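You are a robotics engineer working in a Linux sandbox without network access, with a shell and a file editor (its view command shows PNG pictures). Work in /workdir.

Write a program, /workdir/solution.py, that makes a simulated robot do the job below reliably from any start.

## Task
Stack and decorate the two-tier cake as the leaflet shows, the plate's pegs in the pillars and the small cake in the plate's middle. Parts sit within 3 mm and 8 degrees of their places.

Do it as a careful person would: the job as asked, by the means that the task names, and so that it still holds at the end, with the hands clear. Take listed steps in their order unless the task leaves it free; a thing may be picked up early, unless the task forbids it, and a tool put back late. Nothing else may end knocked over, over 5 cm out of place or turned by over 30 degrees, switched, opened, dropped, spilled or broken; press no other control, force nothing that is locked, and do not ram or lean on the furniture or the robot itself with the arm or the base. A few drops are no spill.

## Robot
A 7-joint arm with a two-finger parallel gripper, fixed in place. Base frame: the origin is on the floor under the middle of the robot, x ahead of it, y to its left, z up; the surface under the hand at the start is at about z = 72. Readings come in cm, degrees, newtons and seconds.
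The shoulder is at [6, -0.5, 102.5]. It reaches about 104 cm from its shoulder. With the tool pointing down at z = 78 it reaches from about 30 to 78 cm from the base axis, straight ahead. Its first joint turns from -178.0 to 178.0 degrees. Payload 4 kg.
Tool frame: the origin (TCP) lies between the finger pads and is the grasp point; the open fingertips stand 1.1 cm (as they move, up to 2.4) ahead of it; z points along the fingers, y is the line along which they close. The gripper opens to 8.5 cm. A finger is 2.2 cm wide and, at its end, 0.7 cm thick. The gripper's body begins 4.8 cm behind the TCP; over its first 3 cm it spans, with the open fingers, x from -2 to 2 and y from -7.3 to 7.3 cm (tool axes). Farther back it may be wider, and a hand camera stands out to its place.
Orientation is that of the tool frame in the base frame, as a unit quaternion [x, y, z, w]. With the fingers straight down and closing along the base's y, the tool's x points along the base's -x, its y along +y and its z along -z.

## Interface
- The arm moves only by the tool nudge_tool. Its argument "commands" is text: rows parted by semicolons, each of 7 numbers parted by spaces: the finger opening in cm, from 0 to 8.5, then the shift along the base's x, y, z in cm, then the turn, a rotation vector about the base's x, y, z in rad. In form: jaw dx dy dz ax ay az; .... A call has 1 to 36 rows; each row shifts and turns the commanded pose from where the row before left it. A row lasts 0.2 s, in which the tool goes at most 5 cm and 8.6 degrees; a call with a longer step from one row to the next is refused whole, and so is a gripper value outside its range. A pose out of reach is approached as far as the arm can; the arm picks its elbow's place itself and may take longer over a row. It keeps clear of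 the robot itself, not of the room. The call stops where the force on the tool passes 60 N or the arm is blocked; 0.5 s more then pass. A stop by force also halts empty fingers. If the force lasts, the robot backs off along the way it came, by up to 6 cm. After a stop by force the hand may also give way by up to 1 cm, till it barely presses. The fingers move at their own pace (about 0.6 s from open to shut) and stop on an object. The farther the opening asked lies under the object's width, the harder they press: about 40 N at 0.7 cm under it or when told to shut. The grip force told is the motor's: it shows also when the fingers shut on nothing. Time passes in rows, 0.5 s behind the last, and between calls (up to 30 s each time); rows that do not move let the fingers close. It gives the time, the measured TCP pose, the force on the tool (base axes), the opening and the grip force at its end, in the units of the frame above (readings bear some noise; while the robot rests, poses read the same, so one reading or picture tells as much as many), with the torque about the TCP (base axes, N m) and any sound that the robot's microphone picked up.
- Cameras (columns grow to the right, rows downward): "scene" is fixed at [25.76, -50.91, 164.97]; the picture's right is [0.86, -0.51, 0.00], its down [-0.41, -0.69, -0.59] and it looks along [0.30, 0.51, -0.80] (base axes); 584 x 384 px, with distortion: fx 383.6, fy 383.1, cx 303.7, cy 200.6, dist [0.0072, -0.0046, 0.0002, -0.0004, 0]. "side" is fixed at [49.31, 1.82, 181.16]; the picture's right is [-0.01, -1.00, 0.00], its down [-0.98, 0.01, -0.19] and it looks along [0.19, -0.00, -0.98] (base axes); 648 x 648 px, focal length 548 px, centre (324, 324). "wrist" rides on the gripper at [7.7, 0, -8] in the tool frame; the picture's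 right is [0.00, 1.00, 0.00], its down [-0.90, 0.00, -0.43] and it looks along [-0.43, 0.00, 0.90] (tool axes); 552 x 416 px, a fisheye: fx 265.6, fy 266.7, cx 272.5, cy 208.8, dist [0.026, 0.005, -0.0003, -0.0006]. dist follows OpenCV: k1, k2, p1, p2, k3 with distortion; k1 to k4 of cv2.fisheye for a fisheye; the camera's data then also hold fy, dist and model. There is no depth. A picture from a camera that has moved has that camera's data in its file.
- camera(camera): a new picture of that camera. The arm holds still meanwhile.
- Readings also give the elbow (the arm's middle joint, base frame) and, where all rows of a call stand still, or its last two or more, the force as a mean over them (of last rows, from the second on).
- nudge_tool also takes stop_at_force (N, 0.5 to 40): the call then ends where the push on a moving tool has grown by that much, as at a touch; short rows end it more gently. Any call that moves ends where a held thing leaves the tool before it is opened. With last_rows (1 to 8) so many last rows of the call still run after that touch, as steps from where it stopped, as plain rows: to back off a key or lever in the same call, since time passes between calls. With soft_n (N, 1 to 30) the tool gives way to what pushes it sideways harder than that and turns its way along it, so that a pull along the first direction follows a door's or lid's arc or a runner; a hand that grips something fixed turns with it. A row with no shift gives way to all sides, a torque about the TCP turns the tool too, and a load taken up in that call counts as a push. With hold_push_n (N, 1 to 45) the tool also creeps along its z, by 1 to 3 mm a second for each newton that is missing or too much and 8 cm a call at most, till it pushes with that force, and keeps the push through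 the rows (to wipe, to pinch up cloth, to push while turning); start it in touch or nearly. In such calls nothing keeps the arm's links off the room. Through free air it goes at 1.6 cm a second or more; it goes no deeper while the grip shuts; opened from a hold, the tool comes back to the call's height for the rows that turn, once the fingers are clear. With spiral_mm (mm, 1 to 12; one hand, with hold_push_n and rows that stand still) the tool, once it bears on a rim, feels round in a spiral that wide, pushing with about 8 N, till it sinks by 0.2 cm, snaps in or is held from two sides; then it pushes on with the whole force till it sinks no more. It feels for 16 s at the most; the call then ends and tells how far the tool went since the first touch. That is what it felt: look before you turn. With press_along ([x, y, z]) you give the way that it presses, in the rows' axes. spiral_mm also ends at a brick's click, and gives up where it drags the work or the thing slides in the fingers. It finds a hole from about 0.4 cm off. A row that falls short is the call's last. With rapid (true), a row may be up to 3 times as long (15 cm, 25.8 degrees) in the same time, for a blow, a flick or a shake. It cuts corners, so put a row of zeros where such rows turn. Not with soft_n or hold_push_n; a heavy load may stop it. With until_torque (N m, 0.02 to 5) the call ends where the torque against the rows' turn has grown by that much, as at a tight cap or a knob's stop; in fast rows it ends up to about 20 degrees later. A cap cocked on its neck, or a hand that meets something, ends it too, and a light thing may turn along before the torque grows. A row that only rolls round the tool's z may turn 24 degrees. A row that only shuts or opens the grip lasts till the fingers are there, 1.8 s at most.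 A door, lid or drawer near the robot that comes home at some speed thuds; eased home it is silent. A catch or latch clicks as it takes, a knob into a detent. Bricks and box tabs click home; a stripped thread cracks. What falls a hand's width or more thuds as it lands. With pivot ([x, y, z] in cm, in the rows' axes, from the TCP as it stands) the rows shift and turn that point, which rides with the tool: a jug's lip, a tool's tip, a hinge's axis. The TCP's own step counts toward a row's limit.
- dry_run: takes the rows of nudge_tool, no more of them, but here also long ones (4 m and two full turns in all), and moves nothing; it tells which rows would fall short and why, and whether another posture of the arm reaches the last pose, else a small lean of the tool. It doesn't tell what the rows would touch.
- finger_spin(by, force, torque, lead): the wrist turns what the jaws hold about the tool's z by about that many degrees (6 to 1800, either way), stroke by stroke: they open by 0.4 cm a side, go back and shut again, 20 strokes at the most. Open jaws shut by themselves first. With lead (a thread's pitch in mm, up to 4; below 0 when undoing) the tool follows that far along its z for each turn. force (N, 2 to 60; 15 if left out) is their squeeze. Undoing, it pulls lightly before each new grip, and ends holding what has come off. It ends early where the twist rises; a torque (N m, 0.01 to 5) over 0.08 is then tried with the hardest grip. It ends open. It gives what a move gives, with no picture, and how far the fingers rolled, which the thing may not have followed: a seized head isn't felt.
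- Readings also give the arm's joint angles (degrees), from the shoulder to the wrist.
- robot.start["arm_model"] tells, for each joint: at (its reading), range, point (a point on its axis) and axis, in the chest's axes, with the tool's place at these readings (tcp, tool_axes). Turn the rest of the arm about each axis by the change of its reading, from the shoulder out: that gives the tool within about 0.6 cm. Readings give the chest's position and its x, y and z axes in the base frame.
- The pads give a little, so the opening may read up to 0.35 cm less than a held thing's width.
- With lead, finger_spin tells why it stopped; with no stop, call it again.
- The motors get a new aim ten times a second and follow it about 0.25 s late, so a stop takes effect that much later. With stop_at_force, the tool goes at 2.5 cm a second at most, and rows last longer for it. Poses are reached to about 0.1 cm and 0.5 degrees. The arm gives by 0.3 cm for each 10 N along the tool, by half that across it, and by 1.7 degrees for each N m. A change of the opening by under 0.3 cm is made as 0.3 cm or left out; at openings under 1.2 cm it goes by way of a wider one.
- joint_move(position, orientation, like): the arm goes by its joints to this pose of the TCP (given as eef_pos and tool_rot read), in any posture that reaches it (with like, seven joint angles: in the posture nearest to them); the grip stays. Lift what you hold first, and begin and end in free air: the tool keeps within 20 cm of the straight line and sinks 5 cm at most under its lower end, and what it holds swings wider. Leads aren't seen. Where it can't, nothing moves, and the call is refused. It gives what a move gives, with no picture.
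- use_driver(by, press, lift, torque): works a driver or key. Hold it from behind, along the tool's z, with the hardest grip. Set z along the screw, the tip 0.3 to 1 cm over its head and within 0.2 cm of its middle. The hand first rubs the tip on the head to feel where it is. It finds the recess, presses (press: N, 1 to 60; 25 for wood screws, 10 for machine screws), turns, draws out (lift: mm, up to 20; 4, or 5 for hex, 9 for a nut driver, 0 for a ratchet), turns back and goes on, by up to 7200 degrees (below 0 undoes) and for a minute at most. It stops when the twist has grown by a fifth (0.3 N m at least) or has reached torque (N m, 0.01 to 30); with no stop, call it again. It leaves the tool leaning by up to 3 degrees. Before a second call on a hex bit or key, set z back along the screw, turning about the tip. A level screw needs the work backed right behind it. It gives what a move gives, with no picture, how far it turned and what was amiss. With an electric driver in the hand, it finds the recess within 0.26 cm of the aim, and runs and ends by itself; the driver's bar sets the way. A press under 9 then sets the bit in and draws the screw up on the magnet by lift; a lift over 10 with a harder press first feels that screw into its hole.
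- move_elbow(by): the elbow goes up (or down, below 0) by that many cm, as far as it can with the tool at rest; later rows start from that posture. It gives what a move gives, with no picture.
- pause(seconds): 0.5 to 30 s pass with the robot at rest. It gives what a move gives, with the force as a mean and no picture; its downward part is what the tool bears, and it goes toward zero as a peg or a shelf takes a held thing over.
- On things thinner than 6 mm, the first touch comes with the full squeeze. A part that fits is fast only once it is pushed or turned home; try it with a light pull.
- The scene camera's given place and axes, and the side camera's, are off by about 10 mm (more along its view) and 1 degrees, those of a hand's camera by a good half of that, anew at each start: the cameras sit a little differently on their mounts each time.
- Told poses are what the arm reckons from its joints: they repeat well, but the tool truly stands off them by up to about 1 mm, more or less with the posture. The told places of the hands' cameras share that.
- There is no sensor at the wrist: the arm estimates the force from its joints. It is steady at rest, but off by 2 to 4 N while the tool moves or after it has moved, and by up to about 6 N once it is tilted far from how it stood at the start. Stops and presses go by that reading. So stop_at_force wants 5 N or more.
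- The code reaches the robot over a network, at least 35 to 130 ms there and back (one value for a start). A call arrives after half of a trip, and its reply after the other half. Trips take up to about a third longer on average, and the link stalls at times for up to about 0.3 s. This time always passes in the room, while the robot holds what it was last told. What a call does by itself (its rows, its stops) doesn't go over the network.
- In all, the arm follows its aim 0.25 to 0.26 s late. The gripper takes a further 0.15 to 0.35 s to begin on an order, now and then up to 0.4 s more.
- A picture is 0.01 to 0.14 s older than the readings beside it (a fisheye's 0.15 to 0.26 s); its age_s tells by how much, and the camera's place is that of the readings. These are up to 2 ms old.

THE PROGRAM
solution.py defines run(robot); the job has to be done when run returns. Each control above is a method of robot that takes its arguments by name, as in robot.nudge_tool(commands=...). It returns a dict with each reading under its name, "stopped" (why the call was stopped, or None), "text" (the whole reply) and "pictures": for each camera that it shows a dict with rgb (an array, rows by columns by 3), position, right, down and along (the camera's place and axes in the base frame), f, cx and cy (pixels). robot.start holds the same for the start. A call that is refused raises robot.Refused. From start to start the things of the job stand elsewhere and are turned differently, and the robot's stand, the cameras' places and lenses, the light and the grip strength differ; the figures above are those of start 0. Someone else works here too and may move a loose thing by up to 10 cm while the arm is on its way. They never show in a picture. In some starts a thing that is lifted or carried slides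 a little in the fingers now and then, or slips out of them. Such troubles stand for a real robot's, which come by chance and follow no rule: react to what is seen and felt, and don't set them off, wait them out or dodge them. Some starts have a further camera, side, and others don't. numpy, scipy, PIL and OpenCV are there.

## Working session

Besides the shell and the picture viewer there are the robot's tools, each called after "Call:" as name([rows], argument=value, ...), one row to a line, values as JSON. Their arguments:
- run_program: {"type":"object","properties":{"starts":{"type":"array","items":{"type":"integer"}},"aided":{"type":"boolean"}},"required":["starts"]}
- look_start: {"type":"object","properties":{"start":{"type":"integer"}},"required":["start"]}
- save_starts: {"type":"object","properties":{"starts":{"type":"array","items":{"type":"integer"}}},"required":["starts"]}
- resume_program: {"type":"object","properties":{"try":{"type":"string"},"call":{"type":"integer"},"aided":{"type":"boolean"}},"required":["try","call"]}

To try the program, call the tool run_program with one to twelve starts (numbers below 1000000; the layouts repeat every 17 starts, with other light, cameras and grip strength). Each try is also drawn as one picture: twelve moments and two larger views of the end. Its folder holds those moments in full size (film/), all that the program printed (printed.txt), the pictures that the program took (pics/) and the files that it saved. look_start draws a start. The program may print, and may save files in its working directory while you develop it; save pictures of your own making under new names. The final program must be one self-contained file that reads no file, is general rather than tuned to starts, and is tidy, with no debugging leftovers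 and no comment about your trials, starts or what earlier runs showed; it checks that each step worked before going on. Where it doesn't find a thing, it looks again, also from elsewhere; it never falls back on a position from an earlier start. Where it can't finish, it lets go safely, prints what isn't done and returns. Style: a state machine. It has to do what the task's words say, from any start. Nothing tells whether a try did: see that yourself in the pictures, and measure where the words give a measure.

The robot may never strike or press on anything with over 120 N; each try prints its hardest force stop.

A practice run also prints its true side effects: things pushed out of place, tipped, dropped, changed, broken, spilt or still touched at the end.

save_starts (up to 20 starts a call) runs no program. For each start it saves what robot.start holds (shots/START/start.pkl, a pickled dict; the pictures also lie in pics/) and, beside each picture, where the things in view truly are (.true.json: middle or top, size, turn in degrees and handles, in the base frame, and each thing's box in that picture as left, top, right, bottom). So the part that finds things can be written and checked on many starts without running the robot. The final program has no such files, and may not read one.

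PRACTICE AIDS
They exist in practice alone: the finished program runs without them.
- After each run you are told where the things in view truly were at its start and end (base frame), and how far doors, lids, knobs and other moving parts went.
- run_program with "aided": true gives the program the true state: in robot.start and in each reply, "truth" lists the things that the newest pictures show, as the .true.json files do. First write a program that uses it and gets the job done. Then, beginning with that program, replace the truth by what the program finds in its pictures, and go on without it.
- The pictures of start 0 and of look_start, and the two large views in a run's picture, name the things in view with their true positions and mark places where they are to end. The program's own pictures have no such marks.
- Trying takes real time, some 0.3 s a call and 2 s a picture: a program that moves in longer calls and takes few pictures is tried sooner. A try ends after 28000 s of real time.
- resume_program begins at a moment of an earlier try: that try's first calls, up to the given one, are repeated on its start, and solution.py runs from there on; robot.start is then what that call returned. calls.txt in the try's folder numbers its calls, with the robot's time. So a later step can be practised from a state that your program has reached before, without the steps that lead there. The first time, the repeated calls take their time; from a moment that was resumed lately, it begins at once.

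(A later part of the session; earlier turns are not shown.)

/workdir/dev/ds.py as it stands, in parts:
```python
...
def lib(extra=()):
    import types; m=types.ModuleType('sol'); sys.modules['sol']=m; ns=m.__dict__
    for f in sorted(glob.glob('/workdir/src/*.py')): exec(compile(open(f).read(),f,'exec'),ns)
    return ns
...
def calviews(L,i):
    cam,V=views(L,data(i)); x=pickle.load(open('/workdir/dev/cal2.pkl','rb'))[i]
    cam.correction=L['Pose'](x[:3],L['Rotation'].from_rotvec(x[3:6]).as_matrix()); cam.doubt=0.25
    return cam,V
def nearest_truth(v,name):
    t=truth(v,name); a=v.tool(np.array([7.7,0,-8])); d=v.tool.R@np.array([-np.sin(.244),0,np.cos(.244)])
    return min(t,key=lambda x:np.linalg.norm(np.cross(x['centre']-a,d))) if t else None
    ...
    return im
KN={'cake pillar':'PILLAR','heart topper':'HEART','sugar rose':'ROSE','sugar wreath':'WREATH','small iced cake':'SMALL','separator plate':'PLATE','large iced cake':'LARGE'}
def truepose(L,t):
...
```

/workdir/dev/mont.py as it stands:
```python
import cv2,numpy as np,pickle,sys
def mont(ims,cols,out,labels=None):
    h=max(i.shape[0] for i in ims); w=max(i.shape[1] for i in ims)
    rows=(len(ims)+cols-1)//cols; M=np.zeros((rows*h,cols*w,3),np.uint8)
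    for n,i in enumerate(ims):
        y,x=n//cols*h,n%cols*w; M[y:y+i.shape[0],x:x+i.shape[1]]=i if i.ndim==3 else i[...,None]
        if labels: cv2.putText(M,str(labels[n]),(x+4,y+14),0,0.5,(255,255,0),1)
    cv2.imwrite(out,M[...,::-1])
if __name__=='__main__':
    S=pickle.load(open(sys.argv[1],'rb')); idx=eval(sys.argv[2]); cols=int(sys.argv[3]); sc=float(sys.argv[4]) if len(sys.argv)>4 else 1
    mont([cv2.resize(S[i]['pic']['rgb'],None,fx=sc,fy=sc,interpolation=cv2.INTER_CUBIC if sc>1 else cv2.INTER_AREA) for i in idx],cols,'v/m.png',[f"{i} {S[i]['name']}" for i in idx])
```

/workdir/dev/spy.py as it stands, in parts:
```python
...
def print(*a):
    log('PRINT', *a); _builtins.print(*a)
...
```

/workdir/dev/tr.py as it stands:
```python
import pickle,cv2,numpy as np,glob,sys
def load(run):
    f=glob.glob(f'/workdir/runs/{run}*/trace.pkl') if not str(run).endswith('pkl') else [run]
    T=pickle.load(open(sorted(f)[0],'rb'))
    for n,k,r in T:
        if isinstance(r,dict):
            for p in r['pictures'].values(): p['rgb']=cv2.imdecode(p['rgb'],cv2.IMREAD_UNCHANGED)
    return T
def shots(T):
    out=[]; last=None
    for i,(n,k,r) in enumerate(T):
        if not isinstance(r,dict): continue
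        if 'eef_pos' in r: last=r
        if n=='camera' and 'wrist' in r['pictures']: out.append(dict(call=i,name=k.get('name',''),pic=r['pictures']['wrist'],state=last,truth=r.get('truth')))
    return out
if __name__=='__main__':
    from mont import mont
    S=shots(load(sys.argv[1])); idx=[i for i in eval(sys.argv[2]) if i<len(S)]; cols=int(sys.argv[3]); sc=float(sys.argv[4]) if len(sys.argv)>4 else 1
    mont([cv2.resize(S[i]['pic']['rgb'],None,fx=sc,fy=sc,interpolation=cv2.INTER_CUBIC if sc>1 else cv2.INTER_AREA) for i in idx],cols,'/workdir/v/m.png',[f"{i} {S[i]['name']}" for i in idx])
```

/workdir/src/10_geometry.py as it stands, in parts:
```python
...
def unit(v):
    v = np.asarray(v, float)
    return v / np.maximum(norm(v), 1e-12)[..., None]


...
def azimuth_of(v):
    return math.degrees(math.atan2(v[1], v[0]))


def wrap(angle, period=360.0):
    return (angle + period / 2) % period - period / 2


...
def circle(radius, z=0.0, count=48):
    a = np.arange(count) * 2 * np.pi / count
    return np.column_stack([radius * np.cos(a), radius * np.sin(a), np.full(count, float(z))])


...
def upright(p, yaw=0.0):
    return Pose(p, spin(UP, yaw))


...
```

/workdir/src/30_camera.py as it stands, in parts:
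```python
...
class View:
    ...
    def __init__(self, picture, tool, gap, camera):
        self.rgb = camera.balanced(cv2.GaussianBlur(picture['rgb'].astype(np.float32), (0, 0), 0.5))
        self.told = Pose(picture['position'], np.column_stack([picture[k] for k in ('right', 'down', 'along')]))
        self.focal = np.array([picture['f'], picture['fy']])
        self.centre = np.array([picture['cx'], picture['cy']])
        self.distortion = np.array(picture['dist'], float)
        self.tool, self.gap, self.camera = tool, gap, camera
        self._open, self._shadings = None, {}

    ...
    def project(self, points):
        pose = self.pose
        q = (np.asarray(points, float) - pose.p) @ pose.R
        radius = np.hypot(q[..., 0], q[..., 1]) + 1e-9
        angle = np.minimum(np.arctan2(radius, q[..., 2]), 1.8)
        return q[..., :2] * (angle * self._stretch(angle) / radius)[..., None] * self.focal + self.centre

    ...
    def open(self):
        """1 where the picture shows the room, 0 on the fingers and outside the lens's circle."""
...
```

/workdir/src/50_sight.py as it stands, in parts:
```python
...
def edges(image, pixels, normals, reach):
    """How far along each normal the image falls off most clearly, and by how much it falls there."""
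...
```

View /workdir/v/m.png

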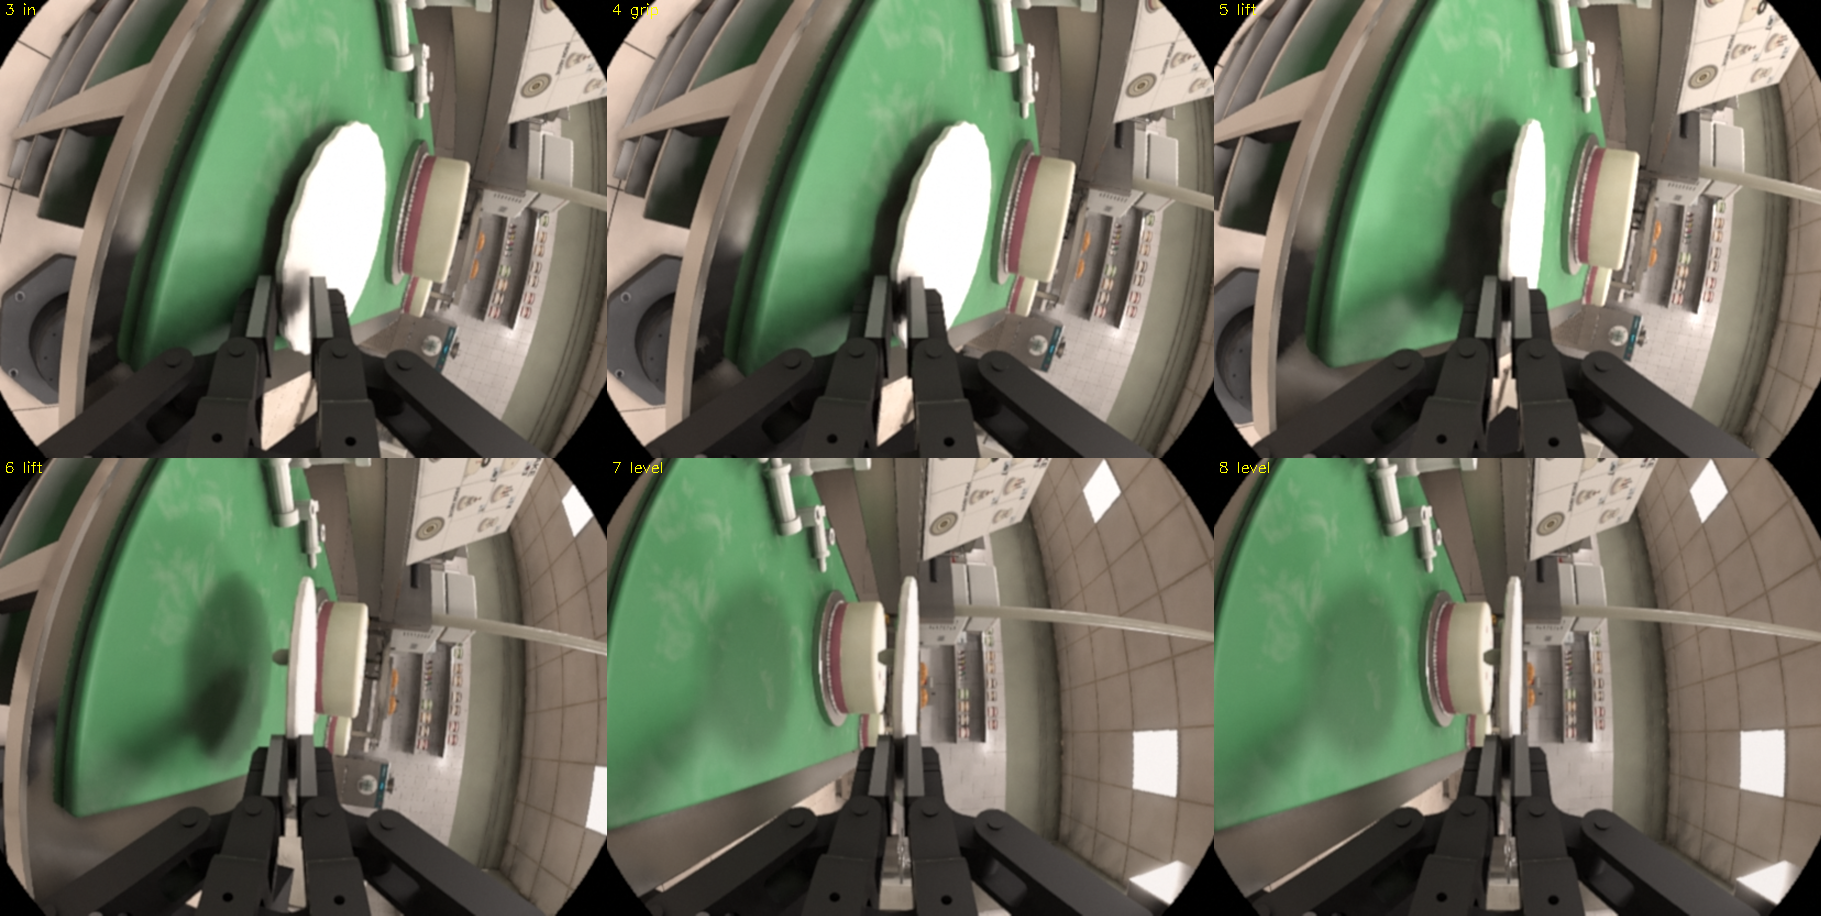

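```bash
cd /workdir && python3 - <<'E'
import sys; sys.path.insert(0,'dev')
from ds import *
L=lib(); globals().update({k:v for k,v in L.items() if not k.startswith('__')})
S=pickle.load(open('runs/005_start14/shots.pkl','rb'))
for s in S[:2]: print(s['pic']['position'],s['p'],s['R'][:,2])
mont([cv2.resize(s['pic']['rgb'],None,fx=1.3,fy=1.3) for s in S[:2]],2,'v/m.png')
for i in range(17):
    cam,V=calviews(L,i); W=[v for v in V if v.name=='separator plate']; t=nearest_truth(W[0],'separator plate')
    p,q=fit(PLATE,upright([*t['centre'][:2],73]),W,np.array([1,1,.3,1,1,1.]))
    o=[]
    for v in W:
        rim=p(circle(6.76,1.5,240)); px=v.project(rim); n=unit(v.project(p(circle(6.9,1.5,240)))-px)
        off,f=edges(v.rgb@WHITE,px,n,2.5); F=np.fft.rfft(np.clip(off-np.median(off),-1.5,1.5)*(f>12)); k=10+np.abs(F[10:]).argmax()
        o+=[k,round(abs(F[k])/120,2),round(wrap(azimuth_of(p.x)-np.degrees(np.angle(F[k]))/k-t['yaw'],360/k),1)]
    print(i,*o,p.p[2].round(2),end=' | ')
E
```

```text
[42.91 39.68 75.28] [42.97 28.63 74.09] [ 0.01 -0.64 -0.76]
[35.34 39.   76.46] [39.17 28.63 75.3 ] [ 0.22 -0.61 -0.76]
0 24 0.62 0.2 24 0.67 0.2 73.06 | 1 24 0.72 -0.1 24 0.64 0.0 73.04 | 2 24 0.65 0.2 24 0.56 -0.1 73.24 | 3 24 0.6 -0.2 24 0.48 -0.0 72.93 | 4 24 0.72 -0.2 24 0.68 -0.3 73.1 | 5 24 0.7 0.2 24 0.65 0.2 73.06 | 6 24 0.67 -0.5 24 0.69 -0.7 73.08 | 7 24 0.53 -0.4 24 0.54 -0.5 73.1 | 8 24 0.71 0.6 24 0.6 0.4 73.08 | 9 24 0.72 -0.5 24 0.78 -0.5 73.06 | 10 24 0.65 0.4 24 0.58 0.4 73.05 | 11 24 0.64 0.4 24 0.64 0.4 73.06 | 12 24 0.69 0.1 24 0.64 0.2 73.03 | 13 24 0.62 0.1 24 0.62 0.2 73.07 | 14 24 0.76 -0.2 24 0.67 -0.4 73.03 | 15 24 0.58 0.2 24 0.58 0.0 73.07 | 16 24 0.62 -0.1 24 0.57 -0.1 73.09 | 
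```

View /workdir/v/m.png

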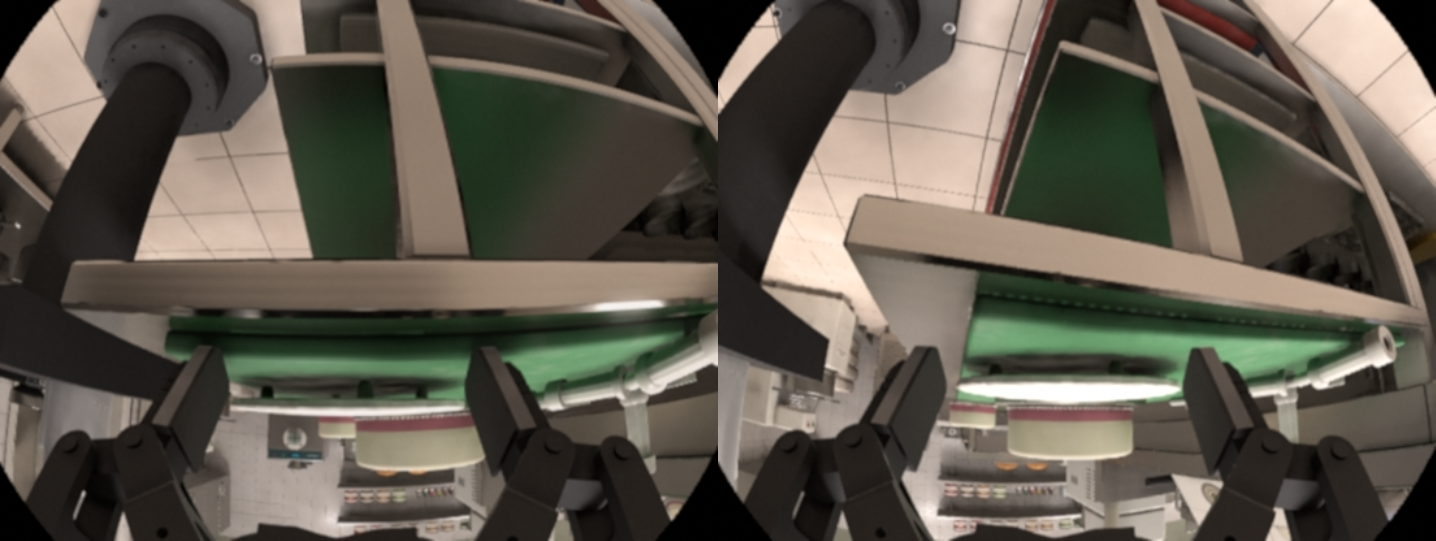

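```bash
cd /workdir && ls -la . src dev && cat src/10_geometry.py src/20_arm.py
```

```text
.:
total 64
drwxr-xr-x  9 agent agent  4096 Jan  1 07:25 .
drwxr-xr-x 22 root  root   4096 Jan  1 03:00 ..
drwxr-xr-x  2 agent agent  4096 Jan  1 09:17 dev
drwxr-xr-x  2 agent agent  4096 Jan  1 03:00 pics
drwxr-xr-x 48 agent agent  4096 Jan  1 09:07 runs
drwxr-xr-x 19 agent agent  4096 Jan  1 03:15 shots
-rw-r--r--  1 agent agent 26689 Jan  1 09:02 solution.py
drwxr-xr-x  2 agent agent  4096 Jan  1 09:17 src
drwxr-xr-x  3 agent agent  4096 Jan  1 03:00 start0
drwxr-xr-x  2 agent agent  4096 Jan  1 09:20 v

dev:
total 322088
drwxr-xr-x 2 agent agent     4096 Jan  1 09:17 .
drwxr-xr-x 9 agent agent     4096 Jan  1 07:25 ..
-rw-r--r-- 1 agent agent 19435600 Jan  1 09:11 cache0.pkl
-rw-r--r-- 1 agent agent 19437178 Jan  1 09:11 cache1.pkl
-rw-r--r-- 1 agent agent 19430644 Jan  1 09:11 cache10.pkl
-rw-r--r-- 1 agent agent 19426270 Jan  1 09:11 cache11.pkl
-rw-r--r-- 1 agent agent 19434022 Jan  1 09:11 cache12.pkl
-rw-r--r-- 1 agent agent 19433936 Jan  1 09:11 cache13.pkl
-rw-r--r-- 1 agent agent 19435530 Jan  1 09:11 cache14.pkl
-rw-r--r-- 1 agent agent 19432696 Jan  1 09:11 cache15.pkl
-rw-r--r-- 1 agent agent 19431754 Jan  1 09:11 cache16.pkl
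-rw-r--r-- 1 agent agent 18736212 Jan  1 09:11 cache2.pkl
-rw-r--r-- 1 agent agent 19430754 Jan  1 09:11 cache3.pkl
-rw-r--r-- 1 agent agent 19433536 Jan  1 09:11 cache4.pkl
-rw-r--r-- 1 agent agent 19438614 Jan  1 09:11 cache5.pkl
-rw-r--r-- 1 agent agent 19433858 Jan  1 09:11 cache6.pkl
-rw-r--r-- 1 agent agent 19433952 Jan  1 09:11 cache7.pkl
-rw-r--r-- 1 agent agent 19437646 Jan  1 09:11 cache8.pkl
-rw-r--r-- 1 agent agent 19431806 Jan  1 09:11 cache9.pkl
-rw-r--r-- 1 agent agent     2298 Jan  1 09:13 cal.pkl
-rw-r--r-- 1 agent agent     6269 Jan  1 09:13 cal2.pkl
-rw-r--r-- 1 agent agent     1262 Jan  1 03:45 cam.py
-rw-r--r-- 1 agent agent     3780 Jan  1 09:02 collect.py
-rw-r--r-- 1 agent agent     2805 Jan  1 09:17 ds.py
-rw-r--r-- 1 agent agent     1073 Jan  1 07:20 e1.py
-rw-r--r-- 1 agent agent     6460 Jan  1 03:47 lib0.py
-rw-r--r-- 1 agent agent      796 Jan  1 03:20 mont.py
-rw-r--r-- 1 agent agent     1906 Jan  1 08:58 spy.py
-rw-r--r-- 1 agent agent      676 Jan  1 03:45 t1.py
-rw-r--r-- 1 agent agent     2226 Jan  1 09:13 t_cal.py
-rw-r--r-- 1 agent agent     1473 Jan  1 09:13 t_cal2.py
-rw-r--r-- 1 agent agent     1146 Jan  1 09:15 t_fit.py
-rw-r--r-- 1 agent agent      648 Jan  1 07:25 t_kin.py
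-rw-r--r-- 1 agent agent     1192 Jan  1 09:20 t_search.py
-rw-r--r-- 1 agent agent     1070 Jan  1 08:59 tr.py
-rw-r--r-- 1 agent agent    23056 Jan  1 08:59 truth17.pkl

src:
total 64
drwxr-xr-x 2 agent agent  4096 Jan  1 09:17 .
drwxr-xr-x 9 agent agent  4096 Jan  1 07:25 ..
-rw-r--r-- 1 agent agent  3970 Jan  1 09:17 10_geometry.py
-rw-r--r-- 1 agent agent 12708 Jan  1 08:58 20_arm.py
-rw-r--r-- 1 agent agent  5110 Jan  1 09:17 30_camera.py
-rw-r--r-- 1 agent agent  5392 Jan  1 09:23 40_parts.py
-rw-r--r-- 1 agent agent  5205 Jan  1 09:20 50_sight.py
-rw-r--r-- 1 agent agent  8798 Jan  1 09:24 55_search.py
"""Stack and decorate the two-tier cake with one arm and its wrist camera.

The job is a state machine (class Job). Lengths are in cm, in the robot's base frame
unless a frame is named. A part's own frame has its origin in the middle of its foot
and its z along its upright axis.
"""
import itertools
import math
from dataclasses import dataclass, field

import cv2
import numpy as np
from scipy.optimize import least_squares
from scipy.spatial.transform import Rotation


class Setback(Exception):
    """A step did not work out; the state machine looks again and retries it."""


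# ---------------------------------------------------------------------- geometry

EX, EY, UP = np.eye(3)


def norm(v):
    return np.linalg.norm(v, axis=-1)


def unit(v):
    v = np.asarray(v, float)
    return v / np.maximum(norm(v), 1e-12)[..., None]


def level(v):
    """The horizontal part of a vector."""
    return np.asarray(v, float) * [1, 1, 0]


def heading(azimuth, dip=0.0):
    """The direction at an azimuth, dipping below the horizontal (degrees)."""
    a, d = math.radians(azimuth), math.radians(dip)
    return np.array([math.cos(a) * math.cos(d), math.sin(a) * math.cos(d), -math.sin(d)])


def azimuth_of(v):
    return math.degrees(math.atan2(v[1], v[0]))


def wrap(angle, period=360.0):
    return (angle + period / 2) % period - period / 2


def angle_between(a, b):
    return math.degrees(math.acos(np.clip(unit(a) @ unit(b), -1, 1)))


def spin(axis, degrees):
    return Rotation.from_rotvec(unit(axis) * math.radians(degrees)).as_matrix()


def axes(z, x):
    """The rotation with this z axis whose x axis comes nearest to x."""
    z = unit(z)
    x = unit(x - z * np.dot(x, z))
    return np.column_stack([x, np.cross(z, x), z])


def circle(radius, z=0.0, count=48):
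    a = np.arange(count) * 2 * np.pi / count
    return np.column_stack([radius * np.cos(a), radius * np.sin(a), np.full(count, float(z))])


class Pose:
    """A rigid frame; calling it maps points from that frame to its parent."""

    def __init__(self, p=(0, 0, 0), R=np.eye(3)):
        self.p, self.R = np.array(p, float), np.array(R, float)
        self.x, self.y, self.z = self.R.T

    def __call__(self, points):
        return np.asarray(points, float) @ self.R.T + self.p

    def __mul__(self, other):
        return Pose(self(other.p), self.R @ other.R)

    def inverse(self):
        return Pose(-self.p @ self.R, self.R.T)

    def moved(self, shift):
        return Pose(self.p + shift, self.R)

    def turned(self, rotation, about):
        return Pose(rotation @ (self.p - about) + about, rotation @ self.R)

    def turn_to(self, other):
        """The rotation vector that takes this frame's axes to the other's."""
        return Rotation.from_matrix(other.R @ self.R.T).as_rotvec()

    def towards(self, other, share):
        turn = Rotation.from_rotvec(share * self.turn_to(other)).as_matrix()
        return Pose(self.p + share * (other.p - self.p), turn @ self.R)


def upright(p, yaw=0.0):
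    return Pose(p, spin(UP, yaw))


# A solid is a function that gives the distance of points from its surface.

def box(pose, low, high):
    middle, half = np.add(high, low) / 2, np.subtract(high, low) / 2
    local = pose.inverse()

    def distance(points):
        d = np.abs(local(points) - middle) - half
        return norm(np.maximum(d, 0)) + np.minimum(d.max(-1), 0)
    return distance


def cylinder(pose, radius, low, high):
    local = pose.inverse()

    def distance(points):
        q = local(points)
        side = np.hypot(q[..., 0], q[..., 1]) - radius
        end = np.abs(q[..., 2] - (low + high) / 2) - (high - low) / 2
        return np.hypot(np.maximum(side, 0), np.maximum(end, 0)) + np.minimum(np.maximum(side, end), 0)
    return distance


def clearance(solids, centres, radii):
    """The least distance between the solids and each set of balls."""
    return np.min([(solid(centres) - radii).min(-1) for solid in solids], axis=0)


# ---------------------------------------------------------------------- the arm

JAW_OPEN = 8.5
PAD_HALF_WIDTH = 1.1
PAD_THICKNESS = 0.75
CAMERA_SEAT = np.array([7.7, 0.0, -8.0])


def fingertip(gap):
    """How far the fingertips stand ahead of the TCP at an opening."""
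    return math.sqrt(5.75 ** 2 - (gap / 2 - 0.57) ** 2) - 3.3


def finger_balls(gap):
    """Balls (x, y, z, radius; tool frame) that fill both fingers."""
    tip, y = fingertip(gap), gap / 2
    balls = [(x, y + out, tip, 0.0) for x in (-1.1, 1.1) for out in (0, PAD_THICKNESS)]
    balls += [(x, y + 0.38, tip - back, 0.38) for x in (-0.75, 0, 0.75) for back in (0.38, 1.1, 1.9, 2.7, 3.4)]
    elbow = 5.2 + 0.15 * gap
    for x in (-0.7, 0.7):
        balls += [(x, y + 1.0, tip - 3.0, 0.6), (x, y + 1.6, tip - 4.2, 0.8), (x, y + 2.4, tip - 5.1, 0.7),
                  (x, (y + 2.4 + elbow) / 2, (tip - 11.9) / 2, 0.8), (x, elbow, -6.8, 0.8), (x, 4.6, -8.4, 0.9),
                  (1.8 * x, y + 0.9, tip - 4.6, 0.6), (1.8 * x, y / 2 + 1.1, (tip - 10.6) / 2, 0.6)]
    balls = np.array(balls)
    return np.vstack([balls, balls * [1, -1, 1, 1]])


def hand_balls(gap):
    """Balls that fill the fingers, the palm, the camera and the wrist."""
    palm = [(0, y, -6.8, 2.0) for y in (-2, 0, 2)] + [(0, 0, z, 4.0) for z in (-11.5, -14)]
    camera = [(7.7, y, -9, 2.2) for y in (-1, 1)] + [(5, 0, -11, 2.0)]
    wrist = [(0, 0, z, 4.8) for z in np.arange(-18, -32, -3.25)]
    return np.vstack([finger_balls(gap), palm, camera, wrist])


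def hand_clearance(solids, poses, balls):
    """For each tool pose, the clearance of balls that ride with the tool."""
    p, R = np.array([pose.p for pose in poses]), np.array([pose.R for pose in poses])
    return clearance(solids, balls[:, :3] @ R.transpose(0, 2, 1) + p[:, None], balls[:, 3])


class Kinematics:
    """Forward and inverse kinematics of the shoulder-elbow-wrist arm (radians)."""

    def __init__(self, start):
        model, chest = start['arm_model'], np.array(start['chest position'], float)
        self.zero, self.limits = np.radians(model['at']), np.radians(model['range'])
        self.points, self.axes = np.array(model['point']) + chest, unit(model['axis'])
        self.tool = Pose(np.array(model['tcp']) + chest, Rotation.from_quat(start['tool_rot']).as_matrix())
        self.shoulder = np.append(self.points[0, :2], self.points[1, 2])
        self.lengths = norm(np.diff([*self.points[1::2], self.tool.p], axis=0))

    def forward(self, q):
        """Tool positions and rotations, joint points and joint axes for rows of joint angles."""
        R, t = np.tile(np.eye(3), (len(q), 1, 1)), np.zeros((len(q), 3))
        points, joint_axes = [], []
        for point, axis, angle in zip(self.points, self.axes, (q - self.zero).T):
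            points.append(R @ point + t)
            joint_axes.append(R @ axis)
            R = R @ Rotation.from_rotvec(angle[:, None] * axis).as_matrix()
            t = points[-1] - R @ point
        return R @ self.tool.p + t, R @ self.tool.R, np.stack(points, 1), np.stack(joint_axes, 1)

    def pose(self, q):
        p, R = self.forward(q[None])[:2]
        return Pose(p[0], R[0])

    def postures(self, poses):
        """Rough joint angles [pose, variant] for some elbow swivels and both wrist flips, and their strain."""
        p, R = np.array([pose.p for pose in poses]), np.array([pose.R for pose in poses])
        upper, fore, hand = self.lengths
        reach = p - hand * R[:, :, 2] - self.shoulder
        span, along = norm(reach), unit(reach)
        rise = unit(UP - along * along[:, 2:])
        lead = (span ** 2 + upper ** 2 - fore ** 2) / (2 * span)
        bulge = np.sqrt(np.maximum(upper ** 2 - lead ** 2, 0))
        angles, strains = [], []
        for swivel in np.radians([0, -20, 20, -40, 40]):
            elbow = along * lead[:, None] + bulge[:, None] * (math.cos(swivel) * rise
                                                              + math.sin(swivel) * np.cross(along, rise))
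            q1 = np.arctan2(elbow[:, 1], elbow[:, 0])
            q2 = np.arccos(np.clip(elbow[:, 2] / upper, -1, 1))
            link = Rotation.from_euler('ZY', np.column_stack([q1, q2]))
            forearm = link.inv().apply(unit(reach - elbow))
            q3, q4 = np.arctan2(forearm[:, 1], forearm[:, 0]), np.arccos(np.clip(forearm[:, 2], -1, 1))
            link = link * Rotation.from_euler('ZY', np.column_stack([q3, q4]))
            W = link.inv().as_matrix() @ (R * [-1, -1, 1])
            for flip in (1, -1):
                q5 = np.arctan2(flip * W[:, 1, 2], flip * W[:, 0, 2])
                q6 = flip * np.arccos(np.clip(W[:, 2, 2], -1, 1))
                q7 = np.arctan2(flip * W[:, 2, 1], -flip * W[:, 2, 0])
                q = np.column_stack([q1, q2, -q3, q4, -q5, q6, -q7])
                room = np.degrees(np.minimum(q - self.limits[:, 0], self.limits[:, 1] - q))
                room[:, 5] = np.minimum(room[:, 5], np.degrees(np.abs(q6)) - 8)
                strain = (np.maximum(1 - room / [30, 30, 30, 20, 50, 15, 40], 0) ** 2).sum(1)
                strain += 1.5 * swivel ** 2 + 0.1 * q5 ** 2 + 0.02 * q7 ** 2
                angles.append(q)
                strains.append(np.where((room.min(1) > 2) & (span < upper + fore - 0.2), strain, np.inf))
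        return np.stack(angles, 1), np.stack(strains, 1)

    def exact(self, q, pose):
        """The joint angles next to q that put the tool at the pose."""
        for _ in range(8):
            p, R, points, joint_axes = (value[0] for value in self.forward(q[None]))
            error = np.append(pose.p - p, 30 * Pose(p, R).turn_to(pose))
            jacobian = np.vstack([np.cross(joint_axes, p - points).T, 30 * joint_axes.T])
            q = q + jacobian.T @ np.linalg.solve(jacobian @ jacobian.T + 3 * np.eye(6), error)
        return q

    def body(self, q, balls):
        """Centres and radii of the balls on the tool and along the forearm, for rows of joint angles."""
        p, R, points, _ = self.forward(q)
        share = np.linspace(0, 1, 7)[:, None]
        forearm = points[:, 3, None] * (1 - share) + points[:, 5, None] * share
        centres = np.concatenate([balls[:, :3] @ R.transpose(0, 2, 1) + p[:, None], forearm], 1)
        return centres, np.append(balls[:, 3], np.full(len(share), 5.5))


class Arm:
    """Moves the tool and keeps the latest readings."""

    def __init__(self, robot):
        self.robot = robot
        self.kinematics = Kinematics(robot.start)
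        self.jaw = JAW_OPEN
        self.load = np.zeros((0, 4))
        self._read(robot.start)
        self.aim = self.pose

    def _read(self, reply):
        self.pose = Pose(reply['eef_pos'], Rotation.from_quat(reply['tool_rot']).as_matrix())
        self.q = np.radians(reply['joint angles'])
        self.gap, self.squeeze = reply['finger_gap'], reply['gripper_force']
        self.force = np.array(reply['contact_force'], float)
        self.stopped = reply['stopped']

    def balls(self):
        return np.vstack([hand_balls(self.gap), self.load])

    def rows(self, rows, **options):
        """Run rows of (opening, shift, turn) in one call."""
        text = '; '.join(' '.join(f'{value:.4f}' for value in (jaw, *shift, *turn)) for jaw, shift, turn in rows)
        self._read(self.robot.nudge_tool(commands=text, **options))
        for self.jaw, shift, turn in rows:
            self.aim = Pose(self.aim.p + shift, Rotation.from_rotvec(turn).as_matrix() @ self.aim.R)
        if self.stopped or not self.is_at(self.aim, 0.6, 3):
            self.aim = self.pose

    def is_at(self, pose, within, degrees):
        return norm(pose.p - self.pose.p) < within and np.degrees(norm(self.pose.turn_to(pose))) < degrees

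    def set_jaw(self, opening):
        self.rows([(min(max(opening, 0.0), JAW_OPEN), np.zeros(3), np.zeros(3))])

    def rest(self):
        """Stand still until the arm has settled."""
        self._read(self.robot.pause(seconds=0.5))

    def _stride(self, goal, speed, **options):
        shift, turn = goal.p - self.aim.p, self.aim.turn_to(goal)
        count = max(1, math.ceil(max(norm(shift) / (0.2 * speed), np.degrees(norm(turn)) / min(8, 0.8 * speed))))
        self.rows([(self.jaw, shift / count, turn / count)] * min(count, 36), **options)
        return count <= 36

    def line(self, goal, speed=20.0):
        """Move straight to a pose at a speed in cm/s."""
        misses = 0
        while misses < 3:
            if self._stride(goal, speed) and self.is_at(goal, 0.45, 2):
                return
            if self.stopped and 'held thing' not in self.stopped:
                break
            misses += self.aim is self.pose
        raise Setback(f'the tool did not get to its goal ({self.stopped or "out of reach"})')

    def trim(self, goal):
        """Take out what the tool stands off a pose that it has just been sent to."""
        for _ in range(2):
            if not self.is_at(goal, 0.05, 0.3):
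                self.rows([(self.jaw, goal.p - self.pose.p, self.pose.turn_to(goal))])

    def feel(self, goal, speed=0.8, force=5.0):
        """Move slowly to a pose; True if something was touched on the way."""
        while not (self._stride(goal, speed, stop_at_force=force) or self.stopped):
            pass
        return bool(self.stopped)

    def strain(self, poses, solids):
        """For each pose the strain of the easiest posture that keeps the forearm clear, and that posture."""
        q, strain = self.kinematics.postures(poses)
        able = np.isfinite(strain)
        if able.any():
            clear = clearance(solids, *self.kinematics.body(q[able], np.zeros((0, 4))))
            strain[able] += np.where(clear > 0.5, np.maximum(1 - clear / 5, 0), np.inf)
        best = strain.argmin(1)
        index = np.arange(len(poses))
        return strain[index, best], q[index, best]

    def travel(self, goal, solids):
        """Go to a pose in free air, by the joints, on the lowest way that is clear."""
        strain, rough = self.strain([goal], solids)
        if not np.isfinite(strain[0]):
            raise Setback('a pose is out of reach')
        last = self.kinematics.exact(rough[0], goal)
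        ways = [[self.q, last]]
        for rise, pull in sorted(itertools.product((4, 8, 13, 19, 26), (0, 8, 16)), key=sum):
            height = max(self.pose.p[2], goal.p[2]) + rise
            over = [self.kinematics.exact(q, pose.moved(UP * (height - pose.p[2]) - pull * unit(level(pose.p))))
                    for q, pose in ((self.q, self.pose), (last, goal))]
            ways.append([self.q, *over, last])
        way = next((way for way in ways if self._is_clear(way, solids)), None)
        if way is None:
            raise Setback('there is no clear way to a pose')
        for start, end in zip(way, way[1:]):
            self._swing(start, end, goal if end is last else self.kinematics.pose(end))
        self.line(goal)

    def _is_clear(self, way, solids):
        q = np.vstack([np.linspace(a, b, 2 + int(np.abs(b - a).max() / 0.04)) for a, b in zip(way, way[1:])])
        limits = self.kinematics.limits
        if (np.array(way[1:]) < limits[:, 0]).any() or (np.array(way[1:]) > limits[:, 1]).any():
            return False
        centres, radii = self.kinematics.body(q, self.balls())
        clear = clearance(solids, centres, radii)
        wanted = np.minimum(2.5, np.minimum(*(clear[end] - 0.3 + 0.3 * norm(centres - centres[end]).max(1)
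                                              for end in (0, -1))))
        return bool((clear >= wanted).all())

    def _swing(self, start, end, pose, depth=0):
        """Go by the joints from one posture to the next, in halves where the robot would take a detour."""
        track = self.kinematics.forward(np.linspace(start, end, 9))[0]
        direct = (norm(track - np.linspace(track[0], track[-1], 9)).max() < 14
                  and track[:, 2].min() > min(track[0, 2], track[-1, 2]) - 3)
        if direct:
            try:
                self._read(self.robot.joint_move(position=pose.p.tolist(), like=np.degrees(end).tolist(),
                                                 orientation=Rotation.from_matrix(pose.R).as_quat().tolist()))
                self.aim = self.pose
            except self.robot.Refused:
                direct = False
        if not direct:
            if depth >= 3:
                raise Setback('the arm refuses a move')
            middle = (start + end) / 2
            self._swing(start, middle, self.kinematics.pose(middle), depth + 1)
            self._swing(middle, end, pose, depth + 1)
        elif not self.is_at(pose, 2.0, 6):
            raise Setback(f'the arm stopped on its way ({self.stopped})')
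```

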